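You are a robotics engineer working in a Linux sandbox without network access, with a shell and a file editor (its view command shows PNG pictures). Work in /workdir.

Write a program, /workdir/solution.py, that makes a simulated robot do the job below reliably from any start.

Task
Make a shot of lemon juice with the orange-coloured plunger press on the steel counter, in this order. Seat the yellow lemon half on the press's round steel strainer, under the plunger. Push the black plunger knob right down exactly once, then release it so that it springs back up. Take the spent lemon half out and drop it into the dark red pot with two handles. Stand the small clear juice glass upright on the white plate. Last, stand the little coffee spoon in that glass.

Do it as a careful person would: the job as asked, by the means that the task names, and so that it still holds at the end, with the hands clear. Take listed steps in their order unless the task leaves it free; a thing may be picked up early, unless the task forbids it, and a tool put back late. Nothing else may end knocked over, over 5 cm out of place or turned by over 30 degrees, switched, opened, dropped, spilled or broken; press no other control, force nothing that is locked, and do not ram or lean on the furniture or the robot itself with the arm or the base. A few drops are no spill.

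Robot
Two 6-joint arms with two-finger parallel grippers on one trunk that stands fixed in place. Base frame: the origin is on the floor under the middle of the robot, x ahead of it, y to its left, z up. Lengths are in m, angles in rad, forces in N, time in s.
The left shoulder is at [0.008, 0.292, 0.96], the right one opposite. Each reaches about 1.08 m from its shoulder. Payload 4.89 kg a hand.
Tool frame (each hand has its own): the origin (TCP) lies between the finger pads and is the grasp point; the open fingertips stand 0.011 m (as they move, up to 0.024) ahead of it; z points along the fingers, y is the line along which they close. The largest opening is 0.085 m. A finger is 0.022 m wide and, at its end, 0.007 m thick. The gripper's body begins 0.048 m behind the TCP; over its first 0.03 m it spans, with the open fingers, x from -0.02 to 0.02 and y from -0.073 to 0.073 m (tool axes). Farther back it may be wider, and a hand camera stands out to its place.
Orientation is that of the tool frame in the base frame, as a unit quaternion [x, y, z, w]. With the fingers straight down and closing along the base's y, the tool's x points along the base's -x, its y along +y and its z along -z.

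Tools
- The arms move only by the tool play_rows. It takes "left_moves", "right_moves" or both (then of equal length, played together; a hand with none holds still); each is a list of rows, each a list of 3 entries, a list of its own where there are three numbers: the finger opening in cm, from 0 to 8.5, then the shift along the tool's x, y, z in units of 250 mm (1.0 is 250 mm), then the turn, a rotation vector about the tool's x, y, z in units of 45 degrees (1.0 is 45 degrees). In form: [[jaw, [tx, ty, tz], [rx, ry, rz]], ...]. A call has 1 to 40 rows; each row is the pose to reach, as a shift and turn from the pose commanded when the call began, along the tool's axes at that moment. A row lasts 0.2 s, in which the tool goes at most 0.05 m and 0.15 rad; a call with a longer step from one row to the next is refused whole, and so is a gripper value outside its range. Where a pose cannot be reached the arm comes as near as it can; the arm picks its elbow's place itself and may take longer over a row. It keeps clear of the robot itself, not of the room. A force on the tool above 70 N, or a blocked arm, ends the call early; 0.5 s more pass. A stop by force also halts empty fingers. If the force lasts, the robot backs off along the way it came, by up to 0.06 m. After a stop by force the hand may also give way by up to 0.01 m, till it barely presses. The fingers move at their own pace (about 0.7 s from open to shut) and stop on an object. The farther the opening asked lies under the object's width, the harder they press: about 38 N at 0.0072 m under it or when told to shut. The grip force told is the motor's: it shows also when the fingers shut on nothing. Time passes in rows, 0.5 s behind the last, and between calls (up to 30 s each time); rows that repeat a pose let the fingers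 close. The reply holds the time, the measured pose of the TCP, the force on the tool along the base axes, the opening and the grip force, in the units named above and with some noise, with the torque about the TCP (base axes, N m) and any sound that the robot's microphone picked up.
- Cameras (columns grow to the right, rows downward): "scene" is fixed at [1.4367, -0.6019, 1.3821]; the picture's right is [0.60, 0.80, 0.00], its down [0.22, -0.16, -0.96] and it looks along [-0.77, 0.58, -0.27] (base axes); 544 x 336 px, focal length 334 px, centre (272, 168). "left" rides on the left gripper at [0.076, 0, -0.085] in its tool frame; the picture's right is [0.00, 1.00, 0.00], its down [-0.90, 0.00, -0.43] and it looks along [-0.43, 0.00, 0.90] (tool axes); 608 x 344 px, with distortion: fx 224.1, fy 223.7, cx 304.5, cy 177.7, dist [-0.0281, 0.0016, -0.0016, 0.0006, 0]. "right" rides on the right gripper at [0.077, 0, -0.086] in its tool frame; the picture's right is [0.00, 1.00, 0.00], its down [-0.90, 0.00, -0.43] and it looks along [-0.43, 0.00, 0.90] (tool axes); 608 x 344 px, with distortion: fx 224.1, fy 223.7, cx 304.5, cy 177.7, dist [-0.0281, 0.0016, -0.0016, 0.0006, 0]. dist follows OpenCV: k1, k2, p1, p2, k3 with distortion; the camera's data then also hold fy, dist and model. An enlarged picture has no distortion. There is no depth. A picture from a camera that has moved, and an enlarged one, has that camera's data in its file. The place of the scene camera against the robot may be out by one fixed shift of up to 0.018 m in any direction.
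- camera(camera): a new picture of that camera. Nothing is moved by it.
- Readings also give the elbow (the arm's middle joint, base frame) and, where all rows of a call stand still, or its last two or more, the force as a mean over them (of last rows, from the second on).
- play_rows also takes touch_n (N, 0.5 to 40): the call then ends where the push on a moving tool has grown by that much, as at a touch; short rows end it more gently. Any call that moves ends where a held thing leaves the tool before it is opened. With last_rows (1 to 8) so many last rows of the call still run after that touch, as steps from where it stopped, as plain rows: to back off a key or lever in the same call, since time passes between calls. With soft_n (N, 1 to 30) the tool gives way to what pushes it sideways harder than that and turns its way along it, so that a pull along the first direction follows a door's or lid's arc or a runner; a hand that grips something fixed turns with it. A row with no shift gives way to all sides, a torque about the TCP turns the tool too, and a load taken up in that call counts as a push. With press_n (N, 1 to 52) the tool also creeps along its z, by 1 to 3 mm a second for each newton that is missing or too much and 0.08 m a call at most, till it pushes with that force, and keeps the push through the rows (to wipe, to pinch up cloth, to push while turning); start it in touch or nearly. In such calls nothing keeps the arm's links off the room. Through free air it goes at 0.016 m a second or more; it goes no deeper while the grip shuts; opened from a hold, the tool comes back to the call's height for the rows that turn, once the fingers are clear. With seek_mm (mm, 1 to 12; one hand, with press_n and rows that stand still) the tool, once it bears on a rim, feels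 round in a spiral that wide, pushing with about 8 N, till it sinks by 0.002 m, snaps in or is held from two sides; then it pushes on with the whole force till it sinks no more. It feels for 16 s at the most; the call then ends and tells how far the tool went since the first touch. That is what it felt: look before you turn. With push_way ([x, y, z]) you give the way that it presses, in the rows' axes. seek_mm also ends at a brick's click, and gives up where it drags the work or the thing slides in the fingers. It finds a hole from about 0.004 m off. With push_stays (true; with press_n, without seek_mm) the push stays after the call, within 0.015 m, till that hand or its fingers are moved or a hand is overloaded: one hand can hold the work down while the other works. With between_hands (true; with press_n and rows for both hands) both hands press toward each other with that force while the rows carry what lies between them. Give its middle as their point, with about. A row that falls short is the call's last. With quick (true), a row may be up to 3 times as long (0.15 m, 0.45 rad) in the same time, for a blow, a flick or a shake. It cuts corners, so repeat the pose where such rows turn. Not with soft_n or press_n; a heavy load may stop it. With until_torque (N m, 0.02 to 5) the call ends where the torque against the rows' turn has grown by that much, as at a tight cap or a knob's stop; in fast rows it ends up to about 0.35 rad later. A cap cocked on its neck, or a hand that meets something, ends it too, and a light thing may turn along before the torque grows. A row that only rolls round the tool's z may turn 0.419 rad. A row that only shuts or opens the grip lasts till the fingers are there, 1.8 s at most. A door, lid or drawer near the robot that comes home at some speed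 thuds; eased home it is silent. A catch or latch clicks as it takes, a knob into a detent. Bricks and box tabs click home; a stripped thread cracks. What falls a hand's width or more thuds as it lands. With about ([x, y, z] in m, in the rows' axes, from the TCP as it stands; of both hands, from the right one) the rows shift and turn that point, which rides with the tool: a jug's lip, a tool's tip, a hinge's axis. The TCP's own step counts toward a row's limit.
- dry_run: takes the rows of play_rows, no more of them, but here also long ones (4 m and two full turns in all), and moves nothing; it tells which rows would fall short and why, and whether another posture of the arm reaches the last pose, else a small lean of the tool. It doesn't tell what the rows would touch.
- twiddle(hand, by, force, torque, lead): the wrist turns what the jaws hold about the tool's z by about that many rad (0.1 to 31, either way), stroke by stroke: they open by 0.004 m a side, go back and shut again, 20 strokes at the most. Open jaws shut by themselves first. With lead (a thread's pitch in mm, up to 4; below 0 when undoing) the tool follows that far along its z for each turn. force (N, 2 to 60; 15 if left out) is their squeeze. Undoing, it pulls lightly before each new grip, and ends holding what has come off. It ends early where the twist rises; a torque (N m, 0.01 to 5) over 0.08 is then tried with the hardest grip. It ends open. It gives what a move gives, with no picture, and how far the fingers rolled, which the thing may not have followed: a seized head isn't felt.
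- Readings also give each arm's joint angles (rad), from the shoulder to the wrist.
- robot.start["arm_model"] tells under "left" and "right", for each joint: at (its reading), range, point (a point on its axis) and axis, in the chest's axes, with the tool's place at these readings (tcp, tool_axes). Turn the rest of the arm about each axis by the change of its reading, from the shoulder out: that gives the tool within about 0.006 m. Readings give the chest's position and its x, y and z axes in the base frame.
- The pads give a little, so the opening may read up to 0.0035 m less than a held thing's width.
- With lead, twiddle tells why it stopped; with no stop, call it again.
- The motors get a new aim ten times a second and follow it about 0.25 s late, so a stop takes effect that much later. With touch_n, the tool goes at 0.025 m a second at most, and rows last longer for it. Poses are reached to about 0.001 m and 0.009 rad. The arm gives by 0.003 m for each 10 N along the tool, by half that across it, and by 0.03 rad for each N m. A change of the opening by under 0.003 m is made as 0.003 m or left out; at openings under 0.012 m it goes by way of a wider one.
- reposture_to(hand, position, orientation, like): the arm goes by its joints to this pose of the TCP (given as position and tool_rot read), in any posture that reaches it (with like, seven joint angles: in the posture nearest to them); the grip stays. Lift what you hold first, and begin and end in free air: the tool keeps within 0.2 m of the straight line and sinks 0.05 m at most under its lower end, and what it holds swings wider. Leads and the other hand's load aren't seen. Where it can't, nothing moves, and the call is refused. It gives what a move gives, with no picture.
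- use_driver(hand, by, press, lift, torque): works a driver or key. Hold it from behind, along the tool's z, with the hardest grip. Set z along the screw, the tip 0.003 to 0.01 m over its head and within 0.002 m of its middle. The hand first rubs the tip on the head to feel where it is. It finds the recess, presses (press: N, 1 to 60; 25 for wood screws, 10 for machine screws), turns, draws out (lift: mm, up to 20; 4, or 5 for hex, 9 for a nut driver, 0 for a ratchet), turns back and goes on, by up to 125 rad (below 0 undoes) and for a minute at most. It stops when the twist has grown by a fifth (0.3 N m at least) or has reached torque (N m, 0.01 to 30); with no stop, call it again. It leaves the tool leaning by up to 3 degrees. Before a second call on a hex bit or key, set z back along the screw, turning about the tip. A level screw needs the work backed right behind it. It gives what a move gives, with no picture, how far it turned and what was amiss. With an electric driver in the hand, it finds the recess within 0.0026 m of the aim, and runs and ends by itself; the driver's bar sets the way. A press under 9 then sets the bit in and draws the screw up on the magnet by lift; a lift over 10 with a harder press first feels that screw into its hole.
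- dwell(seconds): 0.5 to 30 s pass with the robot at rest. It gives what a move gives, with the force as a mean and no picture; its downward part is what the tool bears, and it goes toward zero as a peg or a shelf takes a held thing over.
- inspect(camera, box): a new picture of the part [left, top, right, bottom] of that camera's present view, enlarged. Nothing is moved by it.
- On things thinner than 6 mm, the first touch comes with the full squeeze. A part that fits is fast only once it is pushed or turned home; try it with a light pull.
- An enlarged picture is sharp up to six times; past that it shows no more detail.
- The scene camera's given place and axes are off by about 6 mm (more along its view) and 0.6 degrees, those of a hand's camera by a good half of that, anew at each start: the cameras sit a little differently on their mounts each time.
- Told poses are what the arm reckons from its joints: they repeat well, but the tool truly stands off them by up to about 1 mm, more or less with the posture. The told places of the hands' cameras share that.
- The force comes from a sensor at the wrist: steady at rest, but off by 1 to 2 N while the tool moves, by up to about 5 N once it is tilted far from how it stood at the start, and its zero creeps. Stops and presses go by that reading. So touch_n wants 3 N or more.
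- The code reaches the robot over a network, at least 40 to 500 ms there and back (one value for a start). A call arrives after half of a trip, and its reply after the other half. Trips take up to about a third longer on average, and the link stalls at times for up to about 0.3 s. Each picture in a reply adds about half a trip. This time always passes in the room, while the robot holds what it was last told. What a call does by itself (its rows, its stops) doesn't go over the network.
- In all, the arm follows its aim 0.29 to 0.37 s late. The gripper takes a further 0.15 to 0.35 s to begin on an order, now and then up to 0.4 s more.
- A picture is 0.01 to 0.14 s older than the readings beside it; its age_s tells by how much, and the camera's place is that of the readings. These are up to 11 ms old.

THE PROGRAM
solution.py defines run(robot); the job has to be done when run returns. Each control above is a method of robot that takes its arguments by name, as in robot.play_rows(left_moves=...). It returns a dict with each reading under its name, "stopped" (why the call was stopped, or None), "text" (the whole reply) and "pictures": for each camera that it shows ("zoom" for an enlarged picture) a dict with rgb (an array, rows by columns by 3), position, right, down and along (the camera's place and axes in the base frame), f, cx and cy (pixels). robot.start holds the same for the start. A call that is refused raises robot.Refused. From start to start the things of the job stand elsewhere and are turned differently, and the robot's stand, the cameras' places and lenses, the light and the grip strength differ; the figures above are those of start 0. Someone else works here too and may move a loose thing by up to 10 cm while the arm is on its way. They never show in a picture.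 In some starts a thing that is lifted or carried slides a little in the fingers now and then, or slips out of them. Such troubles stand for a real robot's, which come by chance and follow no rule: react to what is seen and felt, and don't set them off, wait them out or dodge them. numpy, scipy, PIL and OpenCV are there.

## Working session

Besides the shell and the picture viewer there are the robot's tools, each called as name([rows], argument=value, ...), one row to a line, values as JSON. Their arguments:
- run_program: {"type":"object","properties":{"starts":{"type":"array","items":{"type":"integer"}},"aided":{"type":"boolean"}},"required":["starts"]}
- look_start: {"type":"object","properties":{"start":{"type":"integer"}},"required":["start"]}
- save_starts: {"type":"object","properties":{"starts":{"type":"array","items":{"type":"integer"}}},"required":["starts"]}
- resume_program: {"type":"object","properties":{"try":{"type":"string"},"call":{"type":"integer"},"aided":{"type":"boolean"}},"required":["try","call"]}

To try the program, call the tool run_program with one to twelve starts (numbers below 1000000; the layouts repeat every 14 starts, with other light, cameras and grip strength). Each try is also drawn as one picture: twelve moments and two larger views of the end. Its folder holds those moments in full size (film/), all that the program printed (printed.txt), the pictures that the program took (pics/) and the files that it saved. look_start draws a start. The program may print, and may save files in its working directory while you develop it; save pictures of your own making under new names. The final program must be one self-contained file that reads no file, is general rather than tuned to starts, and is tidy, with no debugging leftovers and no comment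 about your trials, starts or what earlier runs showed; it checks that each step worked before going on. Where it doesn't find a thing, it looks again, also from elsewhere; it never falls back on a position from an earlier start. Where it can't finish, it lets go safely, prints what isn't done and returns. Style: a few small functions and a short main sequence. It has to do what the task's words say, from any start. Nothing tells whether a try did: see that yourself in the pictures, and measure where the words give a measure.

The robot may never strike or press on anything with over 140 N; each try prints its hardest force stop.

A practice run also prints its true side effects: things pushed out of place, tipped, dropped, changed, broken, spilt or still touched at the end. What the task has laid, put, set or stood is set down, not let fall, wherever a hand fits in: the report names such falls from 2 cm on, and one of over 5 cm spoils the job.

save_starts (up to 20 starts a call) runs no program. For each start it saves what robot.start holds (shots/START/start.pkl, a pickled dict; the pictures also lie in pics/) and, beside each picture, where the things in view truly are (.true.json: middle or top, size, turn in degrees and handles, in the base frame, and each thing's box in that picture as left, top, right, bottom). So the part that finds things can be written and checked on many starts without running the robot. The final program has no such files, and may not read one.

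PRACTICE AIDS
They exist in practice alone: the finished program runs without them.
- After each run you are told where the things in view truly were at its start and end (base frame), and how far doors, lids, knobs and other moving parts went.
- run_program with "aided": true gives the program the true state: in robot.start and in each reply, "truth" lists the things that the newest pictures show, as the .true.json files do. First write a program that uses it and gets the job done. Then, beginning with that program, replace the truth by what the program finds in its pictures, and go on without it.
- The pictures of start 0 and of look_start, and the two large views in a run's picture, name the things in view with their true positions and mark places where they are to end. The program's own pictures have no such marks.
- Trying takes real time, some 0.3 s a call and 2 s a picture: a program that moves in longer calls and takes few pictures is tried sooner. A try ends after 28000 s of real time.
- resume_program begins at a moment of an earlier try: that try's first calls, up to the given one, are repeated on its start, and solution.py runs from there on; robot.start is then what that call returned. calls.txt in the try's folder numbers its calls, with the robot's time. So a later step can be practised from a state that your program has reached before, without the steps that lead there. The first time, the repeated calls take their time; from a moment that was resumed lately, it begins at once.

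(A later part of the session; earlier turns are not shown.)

```bash
cd /workdir && cat dev/p2_see.py
```

```text
# ---------------------------------------------------------------- pictures

AROUND = heading(np.arange(48) * np.pi / 24)


class Picture:
    """A white-balanced picture from a hand's camera, whose mount in the tool frame is given."""

    def __init__(self, data, eye, eye_axes):
        self.R = np.column_stack([data['right'], data['down'], data['along']]) @ EYE_AXES
        self.p = data['position'] - self.R @ EYE
        self.eye, self.axes = self.p + self.R @ eye, eye_axes @ self.R.T
        self.f, self.centre = data['f'], complex(data['cx'] - 0.5, data['cy'] - 0.5)
        rgb = data['rgb'].astype(np.float32)
        low, high = rgb.min(axis=2), rgb.max(axis=2)
        grey = np.median(rgb[(low > 0.55 * high) & (high < 235)], axis=0)
        self.light = np.log(rgb.mean(axis=2) + 10)
        self.rgb = cv2.GaussianBlur(rgb * grey.mean() / grey, (0, 0), 0.8)
        self.hue, self.saturation, _ = cv2.split(cv2.cvtColor(self.rgb, cv2.COLOR_RGB2HSV))

    def pixels(self, points):
        """Where points appear, as column + i row."""
        right, down, depth = np.moveaxis((points - self.eye) @ self.axes.T, -1, 0)
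        return self.centre + self.f * (right + 1j * down) / np.maximum(depth, 0.01)

    def pixel_size(self, point):
        return np.linalg.norm(point - self.eye) / self.f

    def sample(self, image, points):
        pixels = self.pixels(points)
        return ndimage.map_coordinates(image, [pixels.imag, pixels.real], order=1, cval=np.nan)

    def tint(self, hue, spread):
        off = (self.hue - hue + 180) % 360 - 180
        return np.exp(-(off / spread) ** 4) * ramp(self.saturation, 0.22, 0.5)

    def outline(self, profile, places, margin):
        """Points just inside and just outside the outline of a round thing (radii and heights) at each place."""
        r, z = np.array(profile).T
        away = (places - self.eye)[:, None]
        ring = np.argmax(((away * AROUND).sum(axis=2, keepdims=True) + r) / (-away[..., 2:] - z), axis=2)
        return [places[:, None] + (r[ring, None] + out) * AROUND + z[ring, None] * UP for out in (-margin, margin)]

    def along_lines(self, edges, lines):
        """How well the edges follow each piece of the given lines, from -1 to 1."""
        unturn = np.exp(-2j * np.angle(np.diff(self.pixels(lines), axis=-1)))
        return np.nan_to_num(-np.real(self.sample(edges, (lines[..., 1:, :] + lines[..., :-1, :]) / 2) * unturn))


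def ramp(values, low, high):
    return np.nan_to_num(np.clip((values - low) / (high - low), 0, 1))


def edge_map(image, blur, contrast):
    """Twice the direction of the slope at each pixel, as a complex number that nears size 1 at a clear edge."""
    slope = blur * (ndimage.gaussian_filter(image, blur, order=(0, 1)) + 1j * ndimage.gaussian_filter(image, blur, order=(1, 0)))
    faint = contrast + 2 * np.percentile(np.abs(slope), 30)
    return ndimage.gaussian_filter(slope ** 2, blur) / (ndimage.gaussian_filter(np.abs(slope) ** 2, blur) + faint ** 2)


def camera_shift(picture):
    """How clearly the edges of the open fingers show, and how far they put the camera from its told place."""
    pad = np.array([[(11, 50, 8), (11, 50, -25)], [(11, 44, 8), (11, 44, -25)], [(8, 43, 10.5), (-6, 43, 10.5)],
                    [(-11, 43, 5), (-11, 43, -25)], [(11, 45, 10.5), (11, 49, 10.5)], [(11, 45, -27), (11, 49, -27)]]) / 1000
    lines = np.linspace(*np.vstack([pad, pad * [1, -1, 1]]).swapaxes(0, 1), 6, axis=1)
    shift = np.zeros(3)
    for step, count in ((0.0015, 9), (0.0005, 6), (0.00015, 4)):
        edges = edge_map(picture.light, max(0.8, 0.6 * step / picture.pixel_size(picture.p)), 0.1)
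        shifts = shift + grid(*[(-step * count, step * count, 2 * count + 1)] * 3)
        seen = picture.p + (lines - shifts[:, None, None]) @ picture.R.T
        scores = np.maximum(picture.along_lines(edges, seen), 0).mean(axis=(1, 2))
        shift = shifts[np.argmax(scores)]
    return scores.max(), shift


# ---------------------------------------------------------------- finding things
# A finder searches round a spot and gives a score, over 1 for a good match, and the place of the thing's foot.

def ground(points, places):
    """The points, brought down on the counter, the plate or the press's base."""
    z = np.full(points.shape[:-1], COUNTER)
    for name, radii, heights in (('plate', (0.07, PLATE_R), (PLATE_FLOOR, PLATE_RIM)), ('press', (0, BASE_R), (BASE_TOP, BASE_TOP))):
        if name in places:
            z = np.maximum(z, np.interp(np.linalg.norm((points - places[name])[..., :2], axis=-1), radii, heights, right=0))
    return np.concatenate([points[..., :2], z[..., None]], axis=-1)


def scan(rate, spot, reach, first_step, places=None):
    """The best rated place within reach of a spot, at its height or else on the ground, in ever finer steps."""
    for step in (first_step, 0.002, 0.0007):
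        span = (-reach, reach, int(2 * reach / step) + 1)
        spots = spot + grid(span, span, (0, 0, 1))
        spots = spots if places is None else ground(spots, places)
        scores = rate(spots, step)
        spot, reach = spots[np.argmax(scores)], 2 * step
    return scores.max(), spot


def round_thing(picture, image, profile, compare, least_margin=0.002):
    """Rates places by comparing the image just inside and outside a round thing's outline."""
    def rate(spots, step):
        margin = max(least_margin, step, 2.5 * picture.pixel_size(spots.mean(axis=0)))
        return compare(*[picture.sample(image, points) for points in picture.outline(profile, spots, margin)]).mean(axis=1)
    return rate


def stands_out(inside, outside):
    return ramp(inside - outside, 0, 1)


def find_press(picture, spot, reach, places):
    orange = picture.tint(27, 12)
    score, base = scan(round_thing(picture, orange, [(BASE_R, -0.006), (BASE_R - 0.005, 0)], stands_out), at(spot, BASE_TOP), reach, 0.006)
    post = np.nan_to_num(picture.sample(picture.tint(24, 14), np.linspace(base + POST, base + POST + 0.09 * UP)))
    return score * (0.5 + 0.5 * post.mean()) / 0.36, base


def find_plate(picture, spot, reach, places):
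    def brighter(inside, outside):
        return ramp(inside - outside, 0, 0.35) * ramp(inside, 4.5, 5.0)

    white = picture.light - 2 * np.maximum(picture.saturation - 0.2, 0)
    score, place = scan(round_thing(picture, white, [(PLATE_R, PLATE_RIM - COUNTER)], brighter, 0.005), at(spot, COUNTER), reach, 0.006)
    return score / 0.5, place


def find_pot(picture, spot, reach, places):
    def bluer(inside, outside):
        return ramp(inside - outside, 0, 0.12) * ramp(inside, 0, 0.05)

    red, _, blue = cv2.split(picture.rgb)
    rate = round_thing(picture, (blue - red) / (blue + red + 20), [(POT_R - 0.005, POT_RIM - COUNTER)], bluer, 0.007)
    score, place = scan(rate, at(spot, COUNTER), reach, 0.006)
    return score / 0.4, place


def find_lemon(picture, spot, reach, places):
    finds = []
    for height in (LEMON_H, SPENT_LEMON_H):
        dome = [(LEMON_R * np.cos(a), height * np.sin(a)) for a in np.linspace(0, 1.4, 8)]
        rate = round_thing(picture, picture.tint(52, 15), dome, stands_out)
        finds.append(scan(rate, spot, reach, 0.005, places))
        if apart(spot, places['press']) < reach + STRAINER_R:
            finds.append(scan(rate, at(places['press'], GRATE), 0.03, 0.005))
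    score, place = max(finds, key=lambda find: find[0])
    return score / 0.35, place


def find_glass(picture, spot, reach, places):
    """The clear glass shows only as thin lines along its sides and foot, so far from the spot it has to show more clearly."""
    edges = edge_map(picture.light, max(0.9, 0.0006 / picture.pixel_size(spot)), 0.002)
    heights = np.linspace(0.004, 0.09, 16)[:, None]

    def rate(spots, step):
        toward = (picture.eye - spots).T
        flank = np.arccos(np.minimum(1, (GLASS_FOOT_R + GLASS_TAPER * toward[2]) / np.hypot(*toward[:2])))
        flanks = heading(bearing(toward)[:, None] + flank[:, None] * [-1, 1])[:, :, None]
        front = heading(bearing(toward)[:, None] + flank[:, None] * np.linspace(-1, 1, 13))

        def sides(out):
            return picture.along_lines(edges, spots[:, None, None] + flanks * (GLASS_FOOT_R + GLASS_TAPER * heights + out) + heights * UP)

        def foot(out, up):
            return picture.along_lines(edges, spots[:, None] + front * (GLASS_FOOT_R + out) + up * UP).mean(axis=1)

        walls = ((sides(0) + sides(-0.0025)) / 2 - 0.8 * np.maximum(sides(0.004), 0)).mean(axis=2)
        doubt = 0.2 * ramp(apart(spots.T, spot), 0.05, 0.07) + (apart(spots.T, places['press'] + POST) < 0.04)
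        return (walls.min(axis=1) + walls.mean(axis=1)) / 2 + 0.2 * (foot(-0.001, 0.001) + foot(-0.004, 0.005) - foot(0.005, 0)) - doubt

    score, place = scan(rate, spot, reach, 0.002, places)
    return score / 0.3, place


def spoon_sides(poses, out=0.0, ends=(SPOON_END, SPOON_TIP)):
    """The two sides of a lying spoon, or lines so far outside them, for each place of its bowl and heading."""
    along = np.linspace(*ends, 31)
    width, height = [np.interp(along, SPOON_SHAPE[0], values) for values in SPOON_SHAPE[1:]]
    flat = (along + [[1j], [-1j]] * (width + out)) * np.exp(1j * poses[:, 3, None, None])
    return poses[:, None, None, :3] + np.stack([flat.real, flat.imag, height + 0 * flat.real], axis=-1)


def find_spoon(picture, spot, reach, places):
    """The bowl glitters, the outline shows faintly, and the steel is calm and alike all round. The place ends with the heading."""
    edges, bold = [edge_map(picture.light, max(0.8, 0.0007 / picture.pixel_size(spot)), contrast) for contrast in (0.01, 0.05)]
    busy = np.abs(bold)

    def values(image, points):
        return np.nan_to_num(picture.sample(image, points))

    def rings(image, centres, *radii):
        return values(image, centres[:, None, :3] + 0.007 * UP + np.vstack([r * AROUND[::2] for r in radii]))

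    def glitter(centres):
        inner, light = [rings(image, centres, 0.003, 0.006, 0.009) for image in (bold, picture.light)]
        return np.abs(inner).mean(axis=1) - np.abs(inner.mean(axis=1)) + 0.8 * ramp(light.max(axis=1), 5, 5.5)

    def rate(poses):
        handle, _, rim = [part.mean(axis=2) for part in np.split(picture.along_lines(edges, spoon_sides(poses)), [12, 20], axis=2)]
        beside, behind = spoon_sides(poses, 0.008), spoon_sides(poses, 0, (SPOON_END - 0.03, SPOON_END - 0.008))
        unlike = ramp(np.abs(np.diff(values(picture.light, beside), axis=1)), 0.1, 0.6)
        clutter = 0.8 * values(busy, beside) + 0.5 * values(busy, behind) + 0.6 * unlike
        return rim.min(axis=1) + 0.5 * handle.mean(axis=1) + 0.7 * glitter(poses) - clutter.mean(axis=(1, 2))

    def match(bowl):
        pose = np.r_[bowl, 0]
        for far, steps, turn, turns, kept in ((0.016, 11, np.pi, 91, 400), (0.003, 7, 0.07, 9, 40), (0.0009, 7, 0.012, 5, 1)):
            poses = pose + grid((-far, far, steps), (-far, far, steps), (0, 0, 1), (-turn, turn, turns))
            fits = picture.along_lines(edges, spoon_sides(poses)).mean(axis=(1, 2))
            best = np.argsort(fits)[-kept:]
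            pose = poses[best[np.argmax(fits[best] + rate(poses[best]))]]
        return rate(pose[None])[0], pose

    span = (-reach, reach, int(reach / 0.002))
    spots = ground(spot + grid(span, span, (0, 0, 1)), places)
    alone = (0.4 * glitter(spots) + 0.6 * rings(busy, spots, 0.005, 0.01).mean(axis=1) - rings(busy, spots, 0.032).mean(axis=1)
             - 2 * np.maximum(rings(picture.saturation, spots, 0.01).mean(axis=1) - 0.15, 0))
    finds = []
    for _ in range(10):
        score, pose = match(spots[alone.argmax()])
        finds.append(((score + 0.7 * alone.max()) / 1.45, pose))
        alone[np.linalg.norm(spots - spots[alone.argmax()], axis=1) < 0.025] = -1
    return max(finds, key=lambda find: find[0])


FINDERS = dict(press=find_press, plate=find_plate, pot=find_pot, lemon=find_lemon, glass=find_glass, spoon=find_spoon)


def has_juice(picture, glass):
    """Juice is a yellower disc than the base round the glass."""
    hue = (picture.hue + 180) % 360
    inside, beside = [picture.sample(hue, glass + r * AROUND + z * UP) for r, z in ((0.012, 0.016), (0.045, 0))]
    return np.nanmedian(inside) - np.nanmedian(beside) > 2


def handle_shows(picture, glass):
    """How clearly a line, from 0 to 1, runs up between the glass's sides."""
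    edges = edge_map(picture.light, max(0.9, 0.001 / picture.pixel_size(glass)), 0.03)
    across = heading(bearing(glass - picture.eye) + np.pi / 2)
    low, high = grid((-0.015, 0.015, 31), (-0.04, 0.04, 61)).T[..., None]
    lines = np.linspace(glass + low * across + 0.035 * UP, glass + high * across + 0.1 * UP, 16, axis=1)
    inside = np.abs((lines[:, 1:] - glass) @ across) < 0.021
    return np.max((picture.along_lines(edges, lines) * inside).sum(axis=1) / np.maximum(inside.sum(axis=1), 10))
```

```bash
cd /workdir && ls runs | tail -15 && cat dev/p4_dev.py && cat dev/lem.py && cat build.sh check.sh
```

```text
024_start65
024_start72
024_start73
025_start66
025_start67
025_start68
025_start69
025_start70
025_start71
025_start74
025_start75
025_start76
025_start78
025_start79
025_start86


# ---------------------------------------------------------------- development wrapper: logs against the truth
import pickle
NAMES = {'press': 'citrus press strainer', 'pot': 'enamel pot', 'plate': 'serving platter', 'lemon': 'lemon half',
         'glass': 'small glass', 'spoon': 'coffee spoon'}
TRUTH, LAST, COUNT, HYBRID, DUMP = {}, {}, [0], False, True
_rows, _zoom, _best, _attempt, _calibrate, _align = Arm.rows, Arm.zoom, Cell.best, attempt, Arm.calibrate, Arm.align


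def log(*words):
    print(*words, file=open('log.txt', 'a') if DUMP else None)


def true_place(name):
    t = TRUTH.get(NAMES[name])
    if t is None:
        return None
    if name == 'spoon':
        return np.r_[at(t['centre'], t['foot_top_z'][0]) + 0.04 * heading(t['yaw'] * DEG), t['yaw'] * DEG]
    return at(t['top'], BASE_TOP) if name == 'press' else at(t['centre'], t['foot_top_z'][0])


def dump(label, **more):
    COUNT[0] += 1
    if DUMP:
        arm = LAST['arm']
        pickle.dump(dict(pic=LAST['data'], truth=dict(TRUTH), seen=LAST['seen'], p=arm.p, R=arm.R, width=arm.width, side=arm.side, label=label,
                         mount=(arm.eye_turn @ (EYE + arm.eye_shift), EYE_AXES @ arm.eye_turn.T), **more), open(f'{COUNT[0]:03d}_{label}.pkl', 'wb'))


def rows(arm, poses, **options):
    reply = _rows(arm, poses, **options)
    log(f"  t={reply['t']:.1f} {arm.side[0]} p={arm.p.round(4)} err={((arm.p - poses[-1][0]) * 1000).round(1)} F={arm.force.round(1)} w={arm.width} g={arm.squeeze}",
          options or '', (reply['stopped'] or '')[:90], [l for l in reply['text'].split('\n') if 'heard' in l or 'out of reach' in l] or '')
    return reply


def zoom(arm, box):
    reply = arm.robot.inspect(camera=arm.side, box=np.ravel(box).astype(int).tolist())
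    for t in ([] if TRUTH else arm.robot.start.get('truth', [])) + reply.get('truth', []):
        TRUTH[t['name']] = t
    LAST.update(arm=arm, data=reply['pictures']['zoom'], seen=[t['name'] for t in reply.get('truth', [])])
    return reply['pictures']['zoom']


def logged(name, find):
    def finder(picture, spot, reach, places):
        score, place = find(picture, spot, reach, places)
        dump(name, spot=spot, reach=reach, places=dict(places), result=(score, place))
        true, note = true_place(name), ''
        if true is not None:
            there = NAMES[name] in LAST['seen'] and np.abs(true[:2] - spot[:2]).max() < reach
            error = np.linalg.norm((place - true)[:3])
            if name == 'spoon' and np.cos(place[3] - true[3]) < 0.97:
                error += 0.1
            limit = 0.006 + 0.025 * np.linalg.norm(picture.eye - true[:3])
            note = 'WRONG' if score > 1 and error > limit else 'MISSED' if there and score <= 1 else ''
            tilt = TRUTH[NAMES[name]].get('tilt')
            note = f"err={((place - true)[:3] * 1000).round(1) if error < 0.2 else ''} {'tilt %s' % tilt if tilt else ''} {note}"
        log(f'PIC {COUNT[0]} {name} {LAST["arm"].side[0]} rng={np.linalg.norm(picture.eye - place[:3]):.2f} score={score:.2f} at={place.round(3)}', note)
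        if HYBRID and ('WRONG' in note or 'MISSED' in note):
            return (1.5, true) if there else (0, place)
        return score, place
    return finder


def checked(label, check):
    def checker(picture, glass):
        result = check(picture, glass)
        dump(label, spot=glass, result=result)
        log(f'PIC {COUNT[0]} {label} {LAST["arm"].side[0]}', result)
        return result
    return checker


def best(cell, way, choices, outline, flips=(False,), but=None, **more):
    arm, flipped, choice = _best(cell, way, choices, outline, flips, but, **more)
    places, poses = {name: place for name, place in cell.places.items() if name != but}, way(*choice)
    poses = poses[:1] + route(poses, 0.04, 0.3)
    log('plan', arm.side, flipped, np.round(np.array(choice) / DEG).astype(int), 'gaps',
          distance(np.vstack([p + outline @ R.T for p, R in poses]), places).min().round(3),
          (distance(np.vstack([arm.forward(arm.inverse(pose, flipped))[2] for pose in poses]), places).min() - 0.055).round(3))
    return arm, flipped, choice


def calibrate(arm):
    if arm.width > OPEN - 0.001:
        _calibrate(arm)
        dump('fingers')
        log(f'PIC {COUNT[0]} fingers {arm.side[0]} trust={arm.eye_trust:.2f}', (1000 * EYE_AXES @ arm.eye_shift).round(1))


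def align(arm, seen, known):
    _align(arm, seen, known)
    log('align', arm.side, (Rot.from_matrix(arm.eye_turn).as_rotvec() / DEG).round(2))


def attempt(cell, step):
    log('==', step.__name__)
    return _attempt(cell, step)


Arm.rows, Arm.zoom, Cell.best, Arm.calibrate, Arm.align = rows, zoom, best, calibrate, align
FINDERS = {name: logged(name, find) for name, find in FINDERS.items()}
find_press, has_juice, handle_shows = FINDERS['press'], checked('juice', has_juice), checked('stood', handle_shows)
import sys,glob,re; sys.path.insert(0,'dev')
from ev import *
rows=[]
for log in sorted(glob.glob('runs/02[1245]_*/log.txt')+[f for a in sys.argv[1:] for f in glob.glob(a)]):
    L=open(log).read().split('\n'); step=None
    for i,l in enumerate(L):
        if l.startswith('=='): step=l[3:7]
        m=re.match(r'PIC (\d+) lemon (\w) rng=([\d.]+)',l)
        if m and float(m[3])<0.3 and step in('drop','seat'):
            nxt=[]
            for x in L[i+1:]:
                if not x.startswith('  t='): break
                nxt.append(x)
            g=[k for k,x in enumerate(nxt[:9]) if float(re.search(r'g=([-\d.]+)',x)[1])>8]
            if not g: continue
            d=load(log.replace('log.txt',f'{int(m[1]):03d}_lemon.pkl')); t=d['truth']['lemon half']; c=np.array(t['centre']); R=d['R']
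            k=g[0]
            while k+1<len(nxt) and np.linalg.norm(np.fromstring(re.search(r'p=\[(.*?)\]',nxt[k+1])[1],sep=' ')-np.fromstring(re.search(r'p=\[(.*?)\]',nxt[k])[1],sep=' '))<0.003: k+=1
            x=nxt[k]; p=np.fromstring(re.search(r'p=\[(.*?)\]',x)[1],sep=' '); w=float(re.search(r'w=([\d.]+)',x)[1]); sq=float(re.search(r'g=([\d.]+)',x)[1])
            tip=p+R@[-0.011,0,tip_reach(w)]; a=heading(bearing(R[:,2])); lost=[j-k for j,y in enumerate(nxt) if 'left the tool' in y]
            w2=float(re.search(r'w=([\d.]+)',nxt[k+1])[1])
            rows.append((step,round((tip-c)@a*1000,1),round((tip-c)@np.cross(UP,a)*1000,1),round((tip[2]-t['foot_top_z'][0])*1000,1),round((t['foot_top_z'][1]-t['foot_top_z'][0])*1000),round(w*1000,1),round(w2*1000,1),sq,'LOST%d'%lost[0] if lost else '',log[5:16].replace('_start','/'),t.get('tilt','')))
print('step past-middle lateral tip-height lemon-height width width-after squeeze')
for r in sorted(rows,key=lambda r:(r[0],r[1])):
    if r[0]=='drop' or r[8]: print(*r)
S=np.array([r[1:8] for r in rows if r[0]=='seat']); print('seat',len(S),np.percentile(S,[0,50,100],axis=0).round(1).tolist())
#!/bin/bash
# build.sh final | dev | hybrid
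cd /workdir
cat dev/p1_motion.py dev/p2_see.py dev/p3_steps.py > solution.py
[ "$1" != final ] && cat dev/p4_dev.py >> solution.py
[ "$1" = hybrid ] && echo "HYBRID = True" >> solution.py
python -m py_compile solution.py && wc -l solution.py
#!/bin/bash
cd /workdir
(python dev/fake.py 0 1 2 3 4 5 6 > /tmp/f1 2>&1 & python dev/fake.py 7 8 9 10 11 12 13 > /tmp/f2 2>&1; wait)
cat /tmp/f1 /tmp/f2 | grep -E "Not done|: |Error|!!!" | cut -c1-300
echo "clean: $(cat /tmp/f1 /tmp/f2 | grep -c -v -E 'Not done|: |Error|!!!') of 14"
```

```bash
cd /workdir && ls runs/025_start76 | head -30; grep -n "== drop" -A75 runs/025_start76/log.txt | cut -c1-230 | head -130
```

```text
001_fingers.pkl
002_fingers.pkl
003_press.pkl
004_press.pkl
005_press.pkl
006_press.pkl
007_plate.pkl
008_plate.pkl
009_plate.pkl
010_plate.pkl
011_pot.pkl
012_pot.pkl
013_pot.pkl
014_pot.pkl
015_fingers.pkl
016_press.pkl
017_glass.pkl
018_press.pkl
019_press.pkl
020_plate.pkl
021_pot.pkl
022_glass.pkl
023_fingers.pkl
024_glass.pkl
025_glass.pkl
026_glass.pkl
027_plate.pkl
028_pot.pkl
029_lemon.pkl
030_lemon.pkl
148:== drop_the_lemon_into_the_pot
149-  t=276.1 r p=[ 0.4695 -0.3997  1.3   ] err=[-0.5  0.3  0. ] F=[ 1.4 -0.4 -1.7] w=0.0852 g=0.1   
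150-PIC 47 plate r rng=0.66 score=2.00 at=[ 0.844 -0.389  0.88 ] err=[-0.4 -1.3  0. ]  
151-PIC 48 pot l rng=0.73 score=2.50 at=[0.893 0.209 0.88 ] err=[-1.3 -0.4  0. ]  
152-  t=278.9 r p=[ 0.47   -0.4004  1.3001] err=[ 0.  -0.4  0.1] F=[-0.1 -0.2 -1.6] w=0.0852 g=0.0   
153-PIC 49 lemon r rng=0.71 score=1.55 at=[ 0.929 -0.116  1.034] err=[-5.2 -6.7  1. ]  
154-plan left False [-10  10] gaps 0.011 0.072
155-  t=285.9 l p=[0.7355 0.2944 1.247 ] err=[-0.1 -0.4 -0.5] F=[-1.4 -2.2 -0.6] w=0.0852 g=0.0   
156-  t=291.3 l p=[ 0.8171 -0.0704  1.0825] err=[ 0.5 -0.1  0.5] F=[-1.8 -2.8 -1.3] w=0.0852 g=0.0   
157-  t=292.4 l p=[ 0.8108 -0.0882  1.0721] err=[-0.4  0.4  0.1] F=[-1.4 -2.8 -1.9] w=0.0852 g=0.0   
158-  t=293.6 l p=[ 0.8116 -0.0889  1.0721] err=[ 0.4 -0.3  0.1] F=[-1.9 -2.9 -1.8] w=0.0852 g=0.1   
159-PIC 50 fingers l trust=0.56 [-5.1  1.1 -3.9]
160-PIC 51 lemon l rng=0.22 score=2.49 at=[ 0.927 -0.108  1.034] err=[-6.5  1.3  1. ]  
161-  t=296.7 l p=[ 0.8702 -0.0971  1.0721] err=[0.1 0.5 0.1] F=[-2.5 -2.7 -1.9] w=0.0744 g=0.2   
162-  t=299.5 l p=[ 0.9133 -0.105   1.071 ] err=[-0.5  0.3 -1. ] F=[-2.1 -2.2 -1.4] w=0.0744 g=0.2 {'touch_n': 6}  
163-  t=301.6 l p=[ 0.9179 -0.1056  1.0567] err=[0.2 0.4 0.7] F=[-1.7 -2.8 -1.3] w=0.0744 g=0.0 {'touch_n': 3}  
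164-  t=303.9 l p=[ 0.9173 -0.1054  1.0582] err=[-0.6  0.2  1.5] F=[-2.2 -2.7  1.7] w=0.0453 g=25.5   
165-  t=305.2 l p=[ 0.9148 -0.1063  1.0695] err=[ 1.  -1.  -2.5] F=[-1.7 -2.5 -1.7] w=0.0201 g=0.1  stopped in row 3 (left hand): the held thing left the tool; the commanded pose is now the  
166-  t=307.6 l p=[ 0.9147 -0.1065  1.0696] err=[-0.1 -0.2  0.1] F=[-1.7 -2.6 -1.7] w=0.0852 g=0.1   
167-  t=312.9 l p=[ 0.831  -0.0914  1.1309] err=[ 0.5  0.2 -0.5] F=[-1.8 -3.  -1.7] w=0.0852 g=0.1 {'touch_n': 10}  
168-  t=318.6 l p=[0.7478 0.2752 1.2769] err=[-0.9 -0.2  0.2] F=[-0.8 -2.6 -0.9] w=0.0852 g=0.1   
169-  t=323.9 l p=[0.4913 0.4024 1.3032] err=[0.7 0.6 0.1] F=[-0.8 -2.1 -0.7] w=0.0852 g=0.1   
170-  t=325.4 l p=[0.4697 0.4002 1.2995] err=[-0.3  0.2 -0.5] F=[-0.6 -1.6 -0.9] w=0.0852 g=0.2   
171-  t=326.5 l p=[0.4697 0.3999 1.2998] err=[-0.3 -0.1 -0.2] F=[-0.6 -1.7 -0.9] w=0.0852 g=0.1   
172-  t=328.4 r p=[ 0.47   -0.3999  1.2999] err=[ 0.   0.1 -0.1] F=[ 1.1 -0.3 -0.9] w=0.0852 g=0.0   
173-PIC 52 plate r rng=0.65 score=2.00 at=[ 0.843 -0.389  0.88 ] err=[-1.1 -1.1  0. ]  
174-PIC 53 pot l rng=0.74 score=2.50 at=[0.894 0.208 0.88 ] err=[ 0.1 -1.   0. ]  
175-  t=331.3 r p=[ 0.4705 -0.4002  1.2997] err=[ 0.5 -0.2 -0.3] F=[-0.2  0.1 -2.1] w=0.0852 g=0.0   
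176-PIC 54 lemon r rng=0.72 score=1.58 at=[ 0.943 -0.109  1.034] err=[5.5 0.  1. ]  
177-plan left False [-10  10] gaps 0.015 0.074
178-  t=338.3 l p=[0.7307 0.2901 1.2499] err=[-0.3 -1.1  0. ] F=[-1.2 -2.3 -0.8] w=0.0852 g=0.0   
179-  t=343.6 l p=[ 0.8089 -0.0676  1.0796] err=[-0.8  0.5 -2.5] F=[-1.4 -2.8 -1.3] w=0.0852 g=0.1   
180-  t=345.7 l p=[ 0.8044 -0.0858  1.0719] err=[-0.1  0.2 -0.1] F=[-1.7 -2.4 -1.7] w=0.0852 g=0.1   
181-  t=347.8 l p=[ 0.8044 -0.0858  1.072 ] err=[-0.1  0.2  0. ] F=[-1.6 -2.6 -1.7] w=0.0852 g=0.0   
182-PIC 55 fingers l trust=0.58 [-5.1  1.  -4.1]
183-PIC 56 lemon l rng=0.23 score=2.49 at=[ 0.932 -0.108  1.034] err=[-5.5  1.3  1. ]  
184-  t=351.1 l p=[ 0.8756 -0.0976  1.0722] err=[ 0.5 -0.   0.2] F=[-1.9 -2.5 -1.3] w=0.0741 g=0.1   
185-  t=353.9 l p=[ 0.9185 -0.1048  1.0724] err=[-0.3  0.5  0.4] F=[-2.1 -2.9 -1.4] w=0.0744 g=0.1 {'touch_n': 6}  
186-  t=356.0 l p=[ 0.9225 -0.1062  1.0565] err=[-0.2 -0.2  0.5] F=[-1.5 -2.6 -1.2] w=0.0741 g=0.1 {'touch_n': 3}  
187-  t=358.3 l p=[ 0.922  -0.1059  1.0577] err=[-0.5  0.3  1.2] F=[-2.4 -2.6  1.7] w=0.0459 g=25.7   
188-  t=359.7 l p=[ 0.9195 -0.1059  1.0692] err=[ 0.7 -0.6 -2.8] F=[-0.9 -2.7 -1.7] w=0.0195 g=0.0  stopped in row 3 (left hand): the held thing left the tool; the commanded pose is now the  
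189-  t=362.3 l p=[ 0.9194 -0.106   1.0693] err=[-0.1 -0.1  0.1] F=[-1.1 -2.7 -1.6] w=0.0852 g=0.0   
190-  t=367.6 l p=[ 0.8351 -0.0906  1.1313] err=[0.  0.5 0.4] F=[-1.4 -3.1 -1.9] w=0.0852 g=0.0 {'touch_n': 10}  
191-  t=373.1 l p=[0.7515 0.2763 1.2779] err=[ 0.2 -0.9  0.5] F=[-1.1 -2.9 -1.2] w=0.0852 g=0.1   
192-  t=378.4 l p=[0.4904 0.4017 1.3039] err=[-0.4 -0.3  0.6] F=[-0.7 -1.2 -0.7] w=0.0852 g=0.1   
193-  t=379.7 l p=[0.4707 0.3999 1.2998] err=[ 0.7 -0.1 -0.2] F=[-0.4 -1.6 -1.1] w=0.0852 g=0.1   
194-  t=380.9 l p=[0.4698 0.4    1.3008] err=[-0.2  0.   0.8] F=[-1.  -2.1 -1.3] w=0.0852 g=0.1   
195-  t=382.8 r p=[ 0.47   -0.4003  1.3003] err=[ 0.  -0.3  0.3] F=[ 0.9  0.3 -2.1] w=0.0852 g=0.1   
196-PIC 57 plate r rng=0.66 score=2.00 at=[ 0.843 -0.39   0.88 ] err=[-1.1 -1.8  0. ]  
197-PIC 58 pot l rng=0.74 score=2.50 at=[0.894 0.207 0.88 ] err=[ 0.1 -1.5  0. ]  
198-  t=385.6 r p=[ 0.4701 -0.3999  1.3002] err=[0.1 0.1 0.2] F=[ 1.1 -0.1 -1.6] w=0.0852 g=0.0   
199-PIC 59 lemon r rng=0.71 score=1.82 at=[ 0.933 -0.118  1.034] err=[-8.5 -8.7  1. ]  
200-plan left False [-10  10] gaps 0.012 0.072
201-  t=392.6 l p=[0.7332 0.2935 1.2514] err=[ 0.1  0.8 -0.7] F=[-1.1 -1.3 -1. ] w=0.0852 g=0.0   
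202-  t=397.9 l p=[ 0.8147 -0.0682  1.0826] err=[ 0.1 -0.2  0.3] F=[-1.5 -2.6 -1.5] w=0.0852 g=0.0   
203-  t=399.1 l p=[ 0.8093 -0.0857  1.0716] err=[-0.2  0.3 -0.4] F=[-1.5 -2.4 -1.6] w=0.0852 g=0.0   
204-  t=400.2 l p=[ 0.8094 -0.0856  1.0716] err=[-0.1  0.4 -0.4] F=[-1.2 -2.5 -1.7] w=0.0852 g=0.0   
205-PIC 60 fingers l trust=0.58 [-5.1  1.  -4.1]
206-PIC 61 lemon l rng=0.22 score=2.48 at=[ 0.935 -0.108  1.034] err=[-6.5  1.3  1. ]  
207-  t=403.5 l p=[ 0.8787 -0.0976  1.0723] err=[ 0.6 -0.   0.3] F=[-2.2 -3.  -1.4] w=0.0741 g=0.1   
208-  t=406.3 l p=[ 0.9216 -0.1054  1.0718] err=[-0.2 -0.1 -0.2] F=[-2.2 -3.1 -1.6] w=0.0741 g=0.0 {'touch_n': 6}  
209-  t=408.4 l p=[ 0.9253 -0.1067  1.0567] err=[-0.4 -0.7  0.7] F=[-1.9 -2.7 -1.1] w=0.0741 g=0.0 {'touch_n': 3}  
210-  t=410.7 l p=[ 0.9248 -0.1067  1.0584] err=[-0.5  0.   1.7] F=[-2.3 -2.5  1.3] w=0.0447 g=25.7   
211-  t=412.2 l p=[ 0.9221 -0.1049  1.0693] err=[ 0.3  0.4 -2.7] F=[-1.7 -3.3 -1.6] w=0.0204 g=0.2  stopped in row 3 (left hand): the held thing left the tool; the commanded pose is now the  
212-  t=414.9 l p=[ 0.9222 -0.1048  1.0696] err=[0.1 0.1 0.3] F=[-1.7 -3.1 -1.9] w=0.0852 g=0.1   
213-  t=420.2 l p=[ 0.8385 -0.09    1.1315] err=[ 0.3  0.  -0.3] F=[-1.3 -3.2 -1.4] w=0.0852 g=0.0 {'touch_n': 10}  
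214-  t=425.8 l p=[0.7517 0.2768 1.2782] err=[-0.2 -0.3  0.1] F=[-0.5 -2.6 -1. ] w=0.0852 g=0.1   
215-  t=431.1 l p=[0.4907 0.402  1.3021] err=[-0.1  0.  -1.3] F=[-0.7 -1.9 -1.3] w=0.0852 g=0.0   
216-  t=432.4 l p=[0.4696 0.3995 1.3002] err=[-0.4 -0.5  0.2] F=[-0.6 -1.5 -0.7] w=0.0852 g=0.0   
217-  t=433.6 l p=[0.4701 0.4004 1.3003] err=[0.1 0.4 0.3] F=[-1.2 -1.8 -1.1] w=0.0852 g=0.0   
218-  t=435.5 r p=[ 0.4697 -0.4001  1.3001] err=[-0.3 -0.1  0.1] F=[ 1.2  0.4 -1.4] w=0.0852 g=0.1   
219-PIC 62 plate r rng=0.66 score=2.00 at=[ 0.844 -0.389  0.88 ] err=[-0.4 -1.1  0. ]  
220-PIC 63 pot l rng=0.74 score=2.50 at=[0.893 0.208 0.88 ] err=[-0.6 -0.8  0. ]  
221-  t=438.3 r p=[ 0.4707 -0.3995  1.3   ] err=[0.7 0.5 0. ] F=[ 0.2 -0.2 -1.3] w=0.0852 g=0.0   
222-PIC 64 lemon r rng=0.71 score=1.80 at=[ 0.937 -0.118  1.034] err=[-8.2 -8.7  1. ]  
223-plan left False [-40 -20] gaps 0.011 0.043
```

```bash
cd /workdir && python dev/lem.py 2>&1 | cut -c1-100; python dev/show.py 2 runs/025_start76/051_lemon.pkl runs/025_start76/061_lemon.pkl; cat dev/show.py; cat runs/025_start76/calls.txt | sed -n 1,400p | grep -n -E "t *[:=]? *(29[0-9]|30[0-5])\." | head -20
```

```text
step past-middle lateral tip-height lemon-height width width-after squeeze
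drop -4.3 1.7 6.6 27 46.5 46.5 20.8  024/52 0
drop -4.1 -0.9 4.6 27 44.7 20.4 25.7 LOST1 025/76 0
drop -3.8 0.6 4.5 27 45.3 20.1 25.5 LOST1 025/76 0
drop -3.2 0.1 4.0 27 45.9 19.5 25.7 LOST1 025/76 0
drop -2.5 2.0 4.9 27 47.6 47.3 34.1  025/67 0
drop -2.4 0.8 1.4 27 48.8 48.8 25.6  021/34 0
drop -2.1 -1.2 2.2 27 45.2 44.4 35.6  021/35 0
drop -1.9 -1.4 2.7 27 45.5 45.3 32.6  024/73 0
drop -1.8 1.9 7.6 27 49.1 19.9 20.8 LOST1 022/44 0
drop -1.7 1.7 5.2 26 50.4 50.4 20.4  025/71 0
drop -1.5 2.0 7.4 27 44.3 44.3 34.5  024/65 0
drop -1.2 -0.5 1.8 27 46.5 45.8 38.8  025/74 0
drop -0.7 2.2 7.8 27 47.5 47.5 26.6  021/38 0
drop -0.6 1.5 7.2 27 44.8 44.0 34.2  022/40 0
drop -0.5 0.3 2.4 27 46.7 46.7 37.4  021/39 0
drop -0.3 0.4 5.6 27 50.4 50.4 23.7  021/32 0
drop -0.0 1.5 5.6 27 50.2 50.2 25.7  021/33 0
drop 0.0 -0.3 2.7 27 46.0 45.6 39.7  025/78 0
drop 0.1 0.8 2.5 27 49.2 20.1 25.8 LOST1 025/76 0
drop 0.3 0.9 6.8 27 43.5 19.5 26.0 LOST1 025/76 0
drop 0.5 -1.3 4.9 27 49.7 49.7 32.1  021/29 0
drop 0.5 -0.9 1.9 27 42.8 40.5 42.5 LOST2 022/45 0
drop 0.6 0.5 4.5 27 50.8 50.8 30.7  021/36 0
drop 0.6 2.6 7.8 27 48.0 48.0 23.8  021/37 0
drop 0.6 2.7 6.1 27 50.8 50.8 21.3 LOST3 022/44 0
drop 0.7 1.5 7.1 27 45.0 44.0 38.0  022/48 0
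drop 1.0 -1.7 4.9 27 51.1 51.1 23.9  022/47 0
drop 1.1 0.8 1.8 27 43.6 43.6 36.7  021/30 0
drop 1.1 -0.4 5.7 27 49.5 49.5 30.7  022/46 0
drop 1.1 -1.5 5.7 27 47.2 47.2 32.5  025/75 0
drop 1.3 -2.3 1.6 27 41.4 39.6 40.4  022/42 0
drop 1.3 1.0 7.0 27 45.6 44.4 34.5  025/70 0
drop 1.4 -0.0 8.1 26 42.9 40.0 30.5  025/69 0
drop 1.5 1.5 5.2 27 51.7 51.7 21.1  022/44 0
drop 1.7 1.6 4.2 27 38.4 36.9 42.4  021/31 0
drop 1.8 0.7 4.1 27 50.4 50.4 29.5 LOST2 021/36 0
drop 1.9 0.0 5.2 27 50.0 50.0 31.8  025/66 0
drop 2.5 -0.8 5.5 27 52.5 52.5 19.8  024/57 0
drop 2.7 1.8 7.5 27 48.0 36.1 23.0 LOST1 021/37 0
drop 2.7 0.2 5.5 27 38.5 37.4 40.7 LOST3 022/41 0
drop 3.3 1.3 6.0 27 46.8 46.4 39.2  022/43 0
drop 3.3 0.4 6.2 27 45.6 44.8 37.5 LOST2 025/68 0
drop 3.3 -0.4 6.3 27 45.6 45.6 37.2  025/68 0
drop 3.4 2.8 2.1 27 46.8 46.4 34.8  025/79 0
drop 3.6 0.1 6.5 27 46.7 46.0 33.8  025/86 0
drop 3.9 1.0 2.9 27 50.0 50.0 30.1  022/51 0
drop 4.0 1.9 3.1 27 44.4 43.7 33.1  021/28 0
drop 4.0 2.2 3.6 27 43.2 42.0 36.7  022/49 0
drop 4.6 0.5 5.8 27 48.3 48.3 32.0  022/50 0
drop 5.1 2.8 2.4 27 37.2 36.7 42.7  022/45 0
seat 1.9 2.0 0.0 27 50.4 50.4 18.6 LOST2 021/28 0
seat 3.3 0.1 0.4 27 52.1 43.7 19.5 LOST1 024/52 0
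seat 42 [[0.2, -2.7, -0.3, 27.0, 49.6, 43.7, 17.3], [3.3, -0.2, 0.4, 27.0, 51.6, 51.6, 20.2], [5.6, 
"""show.py cols files: dumped pictures with the true (green) and found (red) places."""
import sys; sys.path.insert(0,'dev')
from ev import *
tiles=[]; cols=int(sys.argv[1])
for f in sys.argv[2:]:
    d,pic=picture_of(f); im=np.ascontiguousarray(d['pic']['rgb'][...,::-1]); n=d['label'] if d['label'] in d['P'] else 'glass'
    def draw(p,c):
        pts={'glass':np.vstack([p[:3]+0.027*AROUND[::3],p[:3]+0.033*AROUND[::3]+0.1*UP]),'lemon':p[:3]+0.029*AROUND[::3],'plate':p[:3]+0.107*AROUND+0.028*UP,'pot':p[:3]+0.1*AROUND+0.12*UP,'press':p[:3]+0.087*AROUND}.get(n)
        if n=='spoon': pts=spoon_sides(p[None]).reshape(-1,3)[::3]
        for q in pic.pixels(pts):
            if abs(q)<3000: cv2.circle(im,(int(round(q.real)),int(round(q.imag))),1,c,-1)
    if os.environ.get('BARE') is None:
        draw(d['P'][n],(0,255,0))
        if isinstance(d.get('result'),tuple): draw(d['result'][1],(0,0,255))
    im=cv2.resize(im,(608,344)); cv2.putText(im,f[5:-4],(3,12),0,0.4,(255,0,255),1); tiles.append(im)
while len(tiles)%cols: tiles.append(tiles[0]*0)
cv2.imwrite('/tmp/a.png',np.vstack([np.hstack(tiles[i:i+cols]) for i in range(0,len(tiles),cols)]))
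```

```bash
cd /workdir && BARE=1 python dev/show.py 2 runs/025_start76/051_lemon.pkl runs/025_start76/061_lemon.pkl runs/025_start76/031_lemon.pkl runs/025_start76/033_lemon.pkl; ls runs/025_start76/*lemon*; head -5 runs/025_start76/calls.txt; grep -n "29[0-9]\.[0-9]" runs/025_start76/calls.txt | head
```

```text
runs/025_start76/029_lemon.pkl
runs/025_start76/030_lemon.pkl
runs/025_start76/031_lemon.pkl
runs/025_start76/032_lemon.pkl
runs/025_start76/034_lemon.pkl
runs/025_start76/035_lemon.pkl
runs/025_start76/039_lemon.pkl
runs/025_start76/040_lemon.pkl
runs/025_start76/046_lemon.pkl
runs/025_start76/049_lemon.pkl
runs/025_start76/051_lemon.pkl
runs/025_start76/054_lemon.pkl
runs/025_start76/056_lemon.pkl
runs/025_start76/059_lemon.pkl
runs/025_start76/061_lemon.pkl
runs/025_start76/064_lemon.pkl
runs/025_start76/066_lemon.pkl
runs/025_start76/069_lemon.pkl
runs/025_start76/071_lemon.pkl
1 5.4 s play_rows
2 7.1 s play_rows
3 8.3 s play_rows
4 13.8 s play_rows
5 18.1 s play_rows
146:146 291.3 s play_rows
147:147 292.4 s play_rows
148:148 293.6 s play_rows
149:149 293.8 s inspect
150:150 294.6 s inspect
151:151 296.7 s play_rows
152:152 299.5 s play_rowsTraceback (most recent call last):
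  File "/workdir/dev/show.py", line 6, in <module>
    d,pic=picture_of(f); im=np.ascontiguousarray(d['pic']['rgb'][...,::-1]); n=d['label'] if d['label'] in d['P'] else 'glass'
          ~~~~~~~~~~^^^
  File "/workdir/dev/ev.py", line 16, in picture_of
    d=load(f)
  File "/workdir/dev/ds.py", line 5, in load
    d = pickle.load(open(f, 'rb')); d['file'] = f
                    ~~~~^^^^^^^^^
FileNotFoundError: [Errno 2] No such file or directory: 'runs/025_start76/033_lemon.pkl'
```

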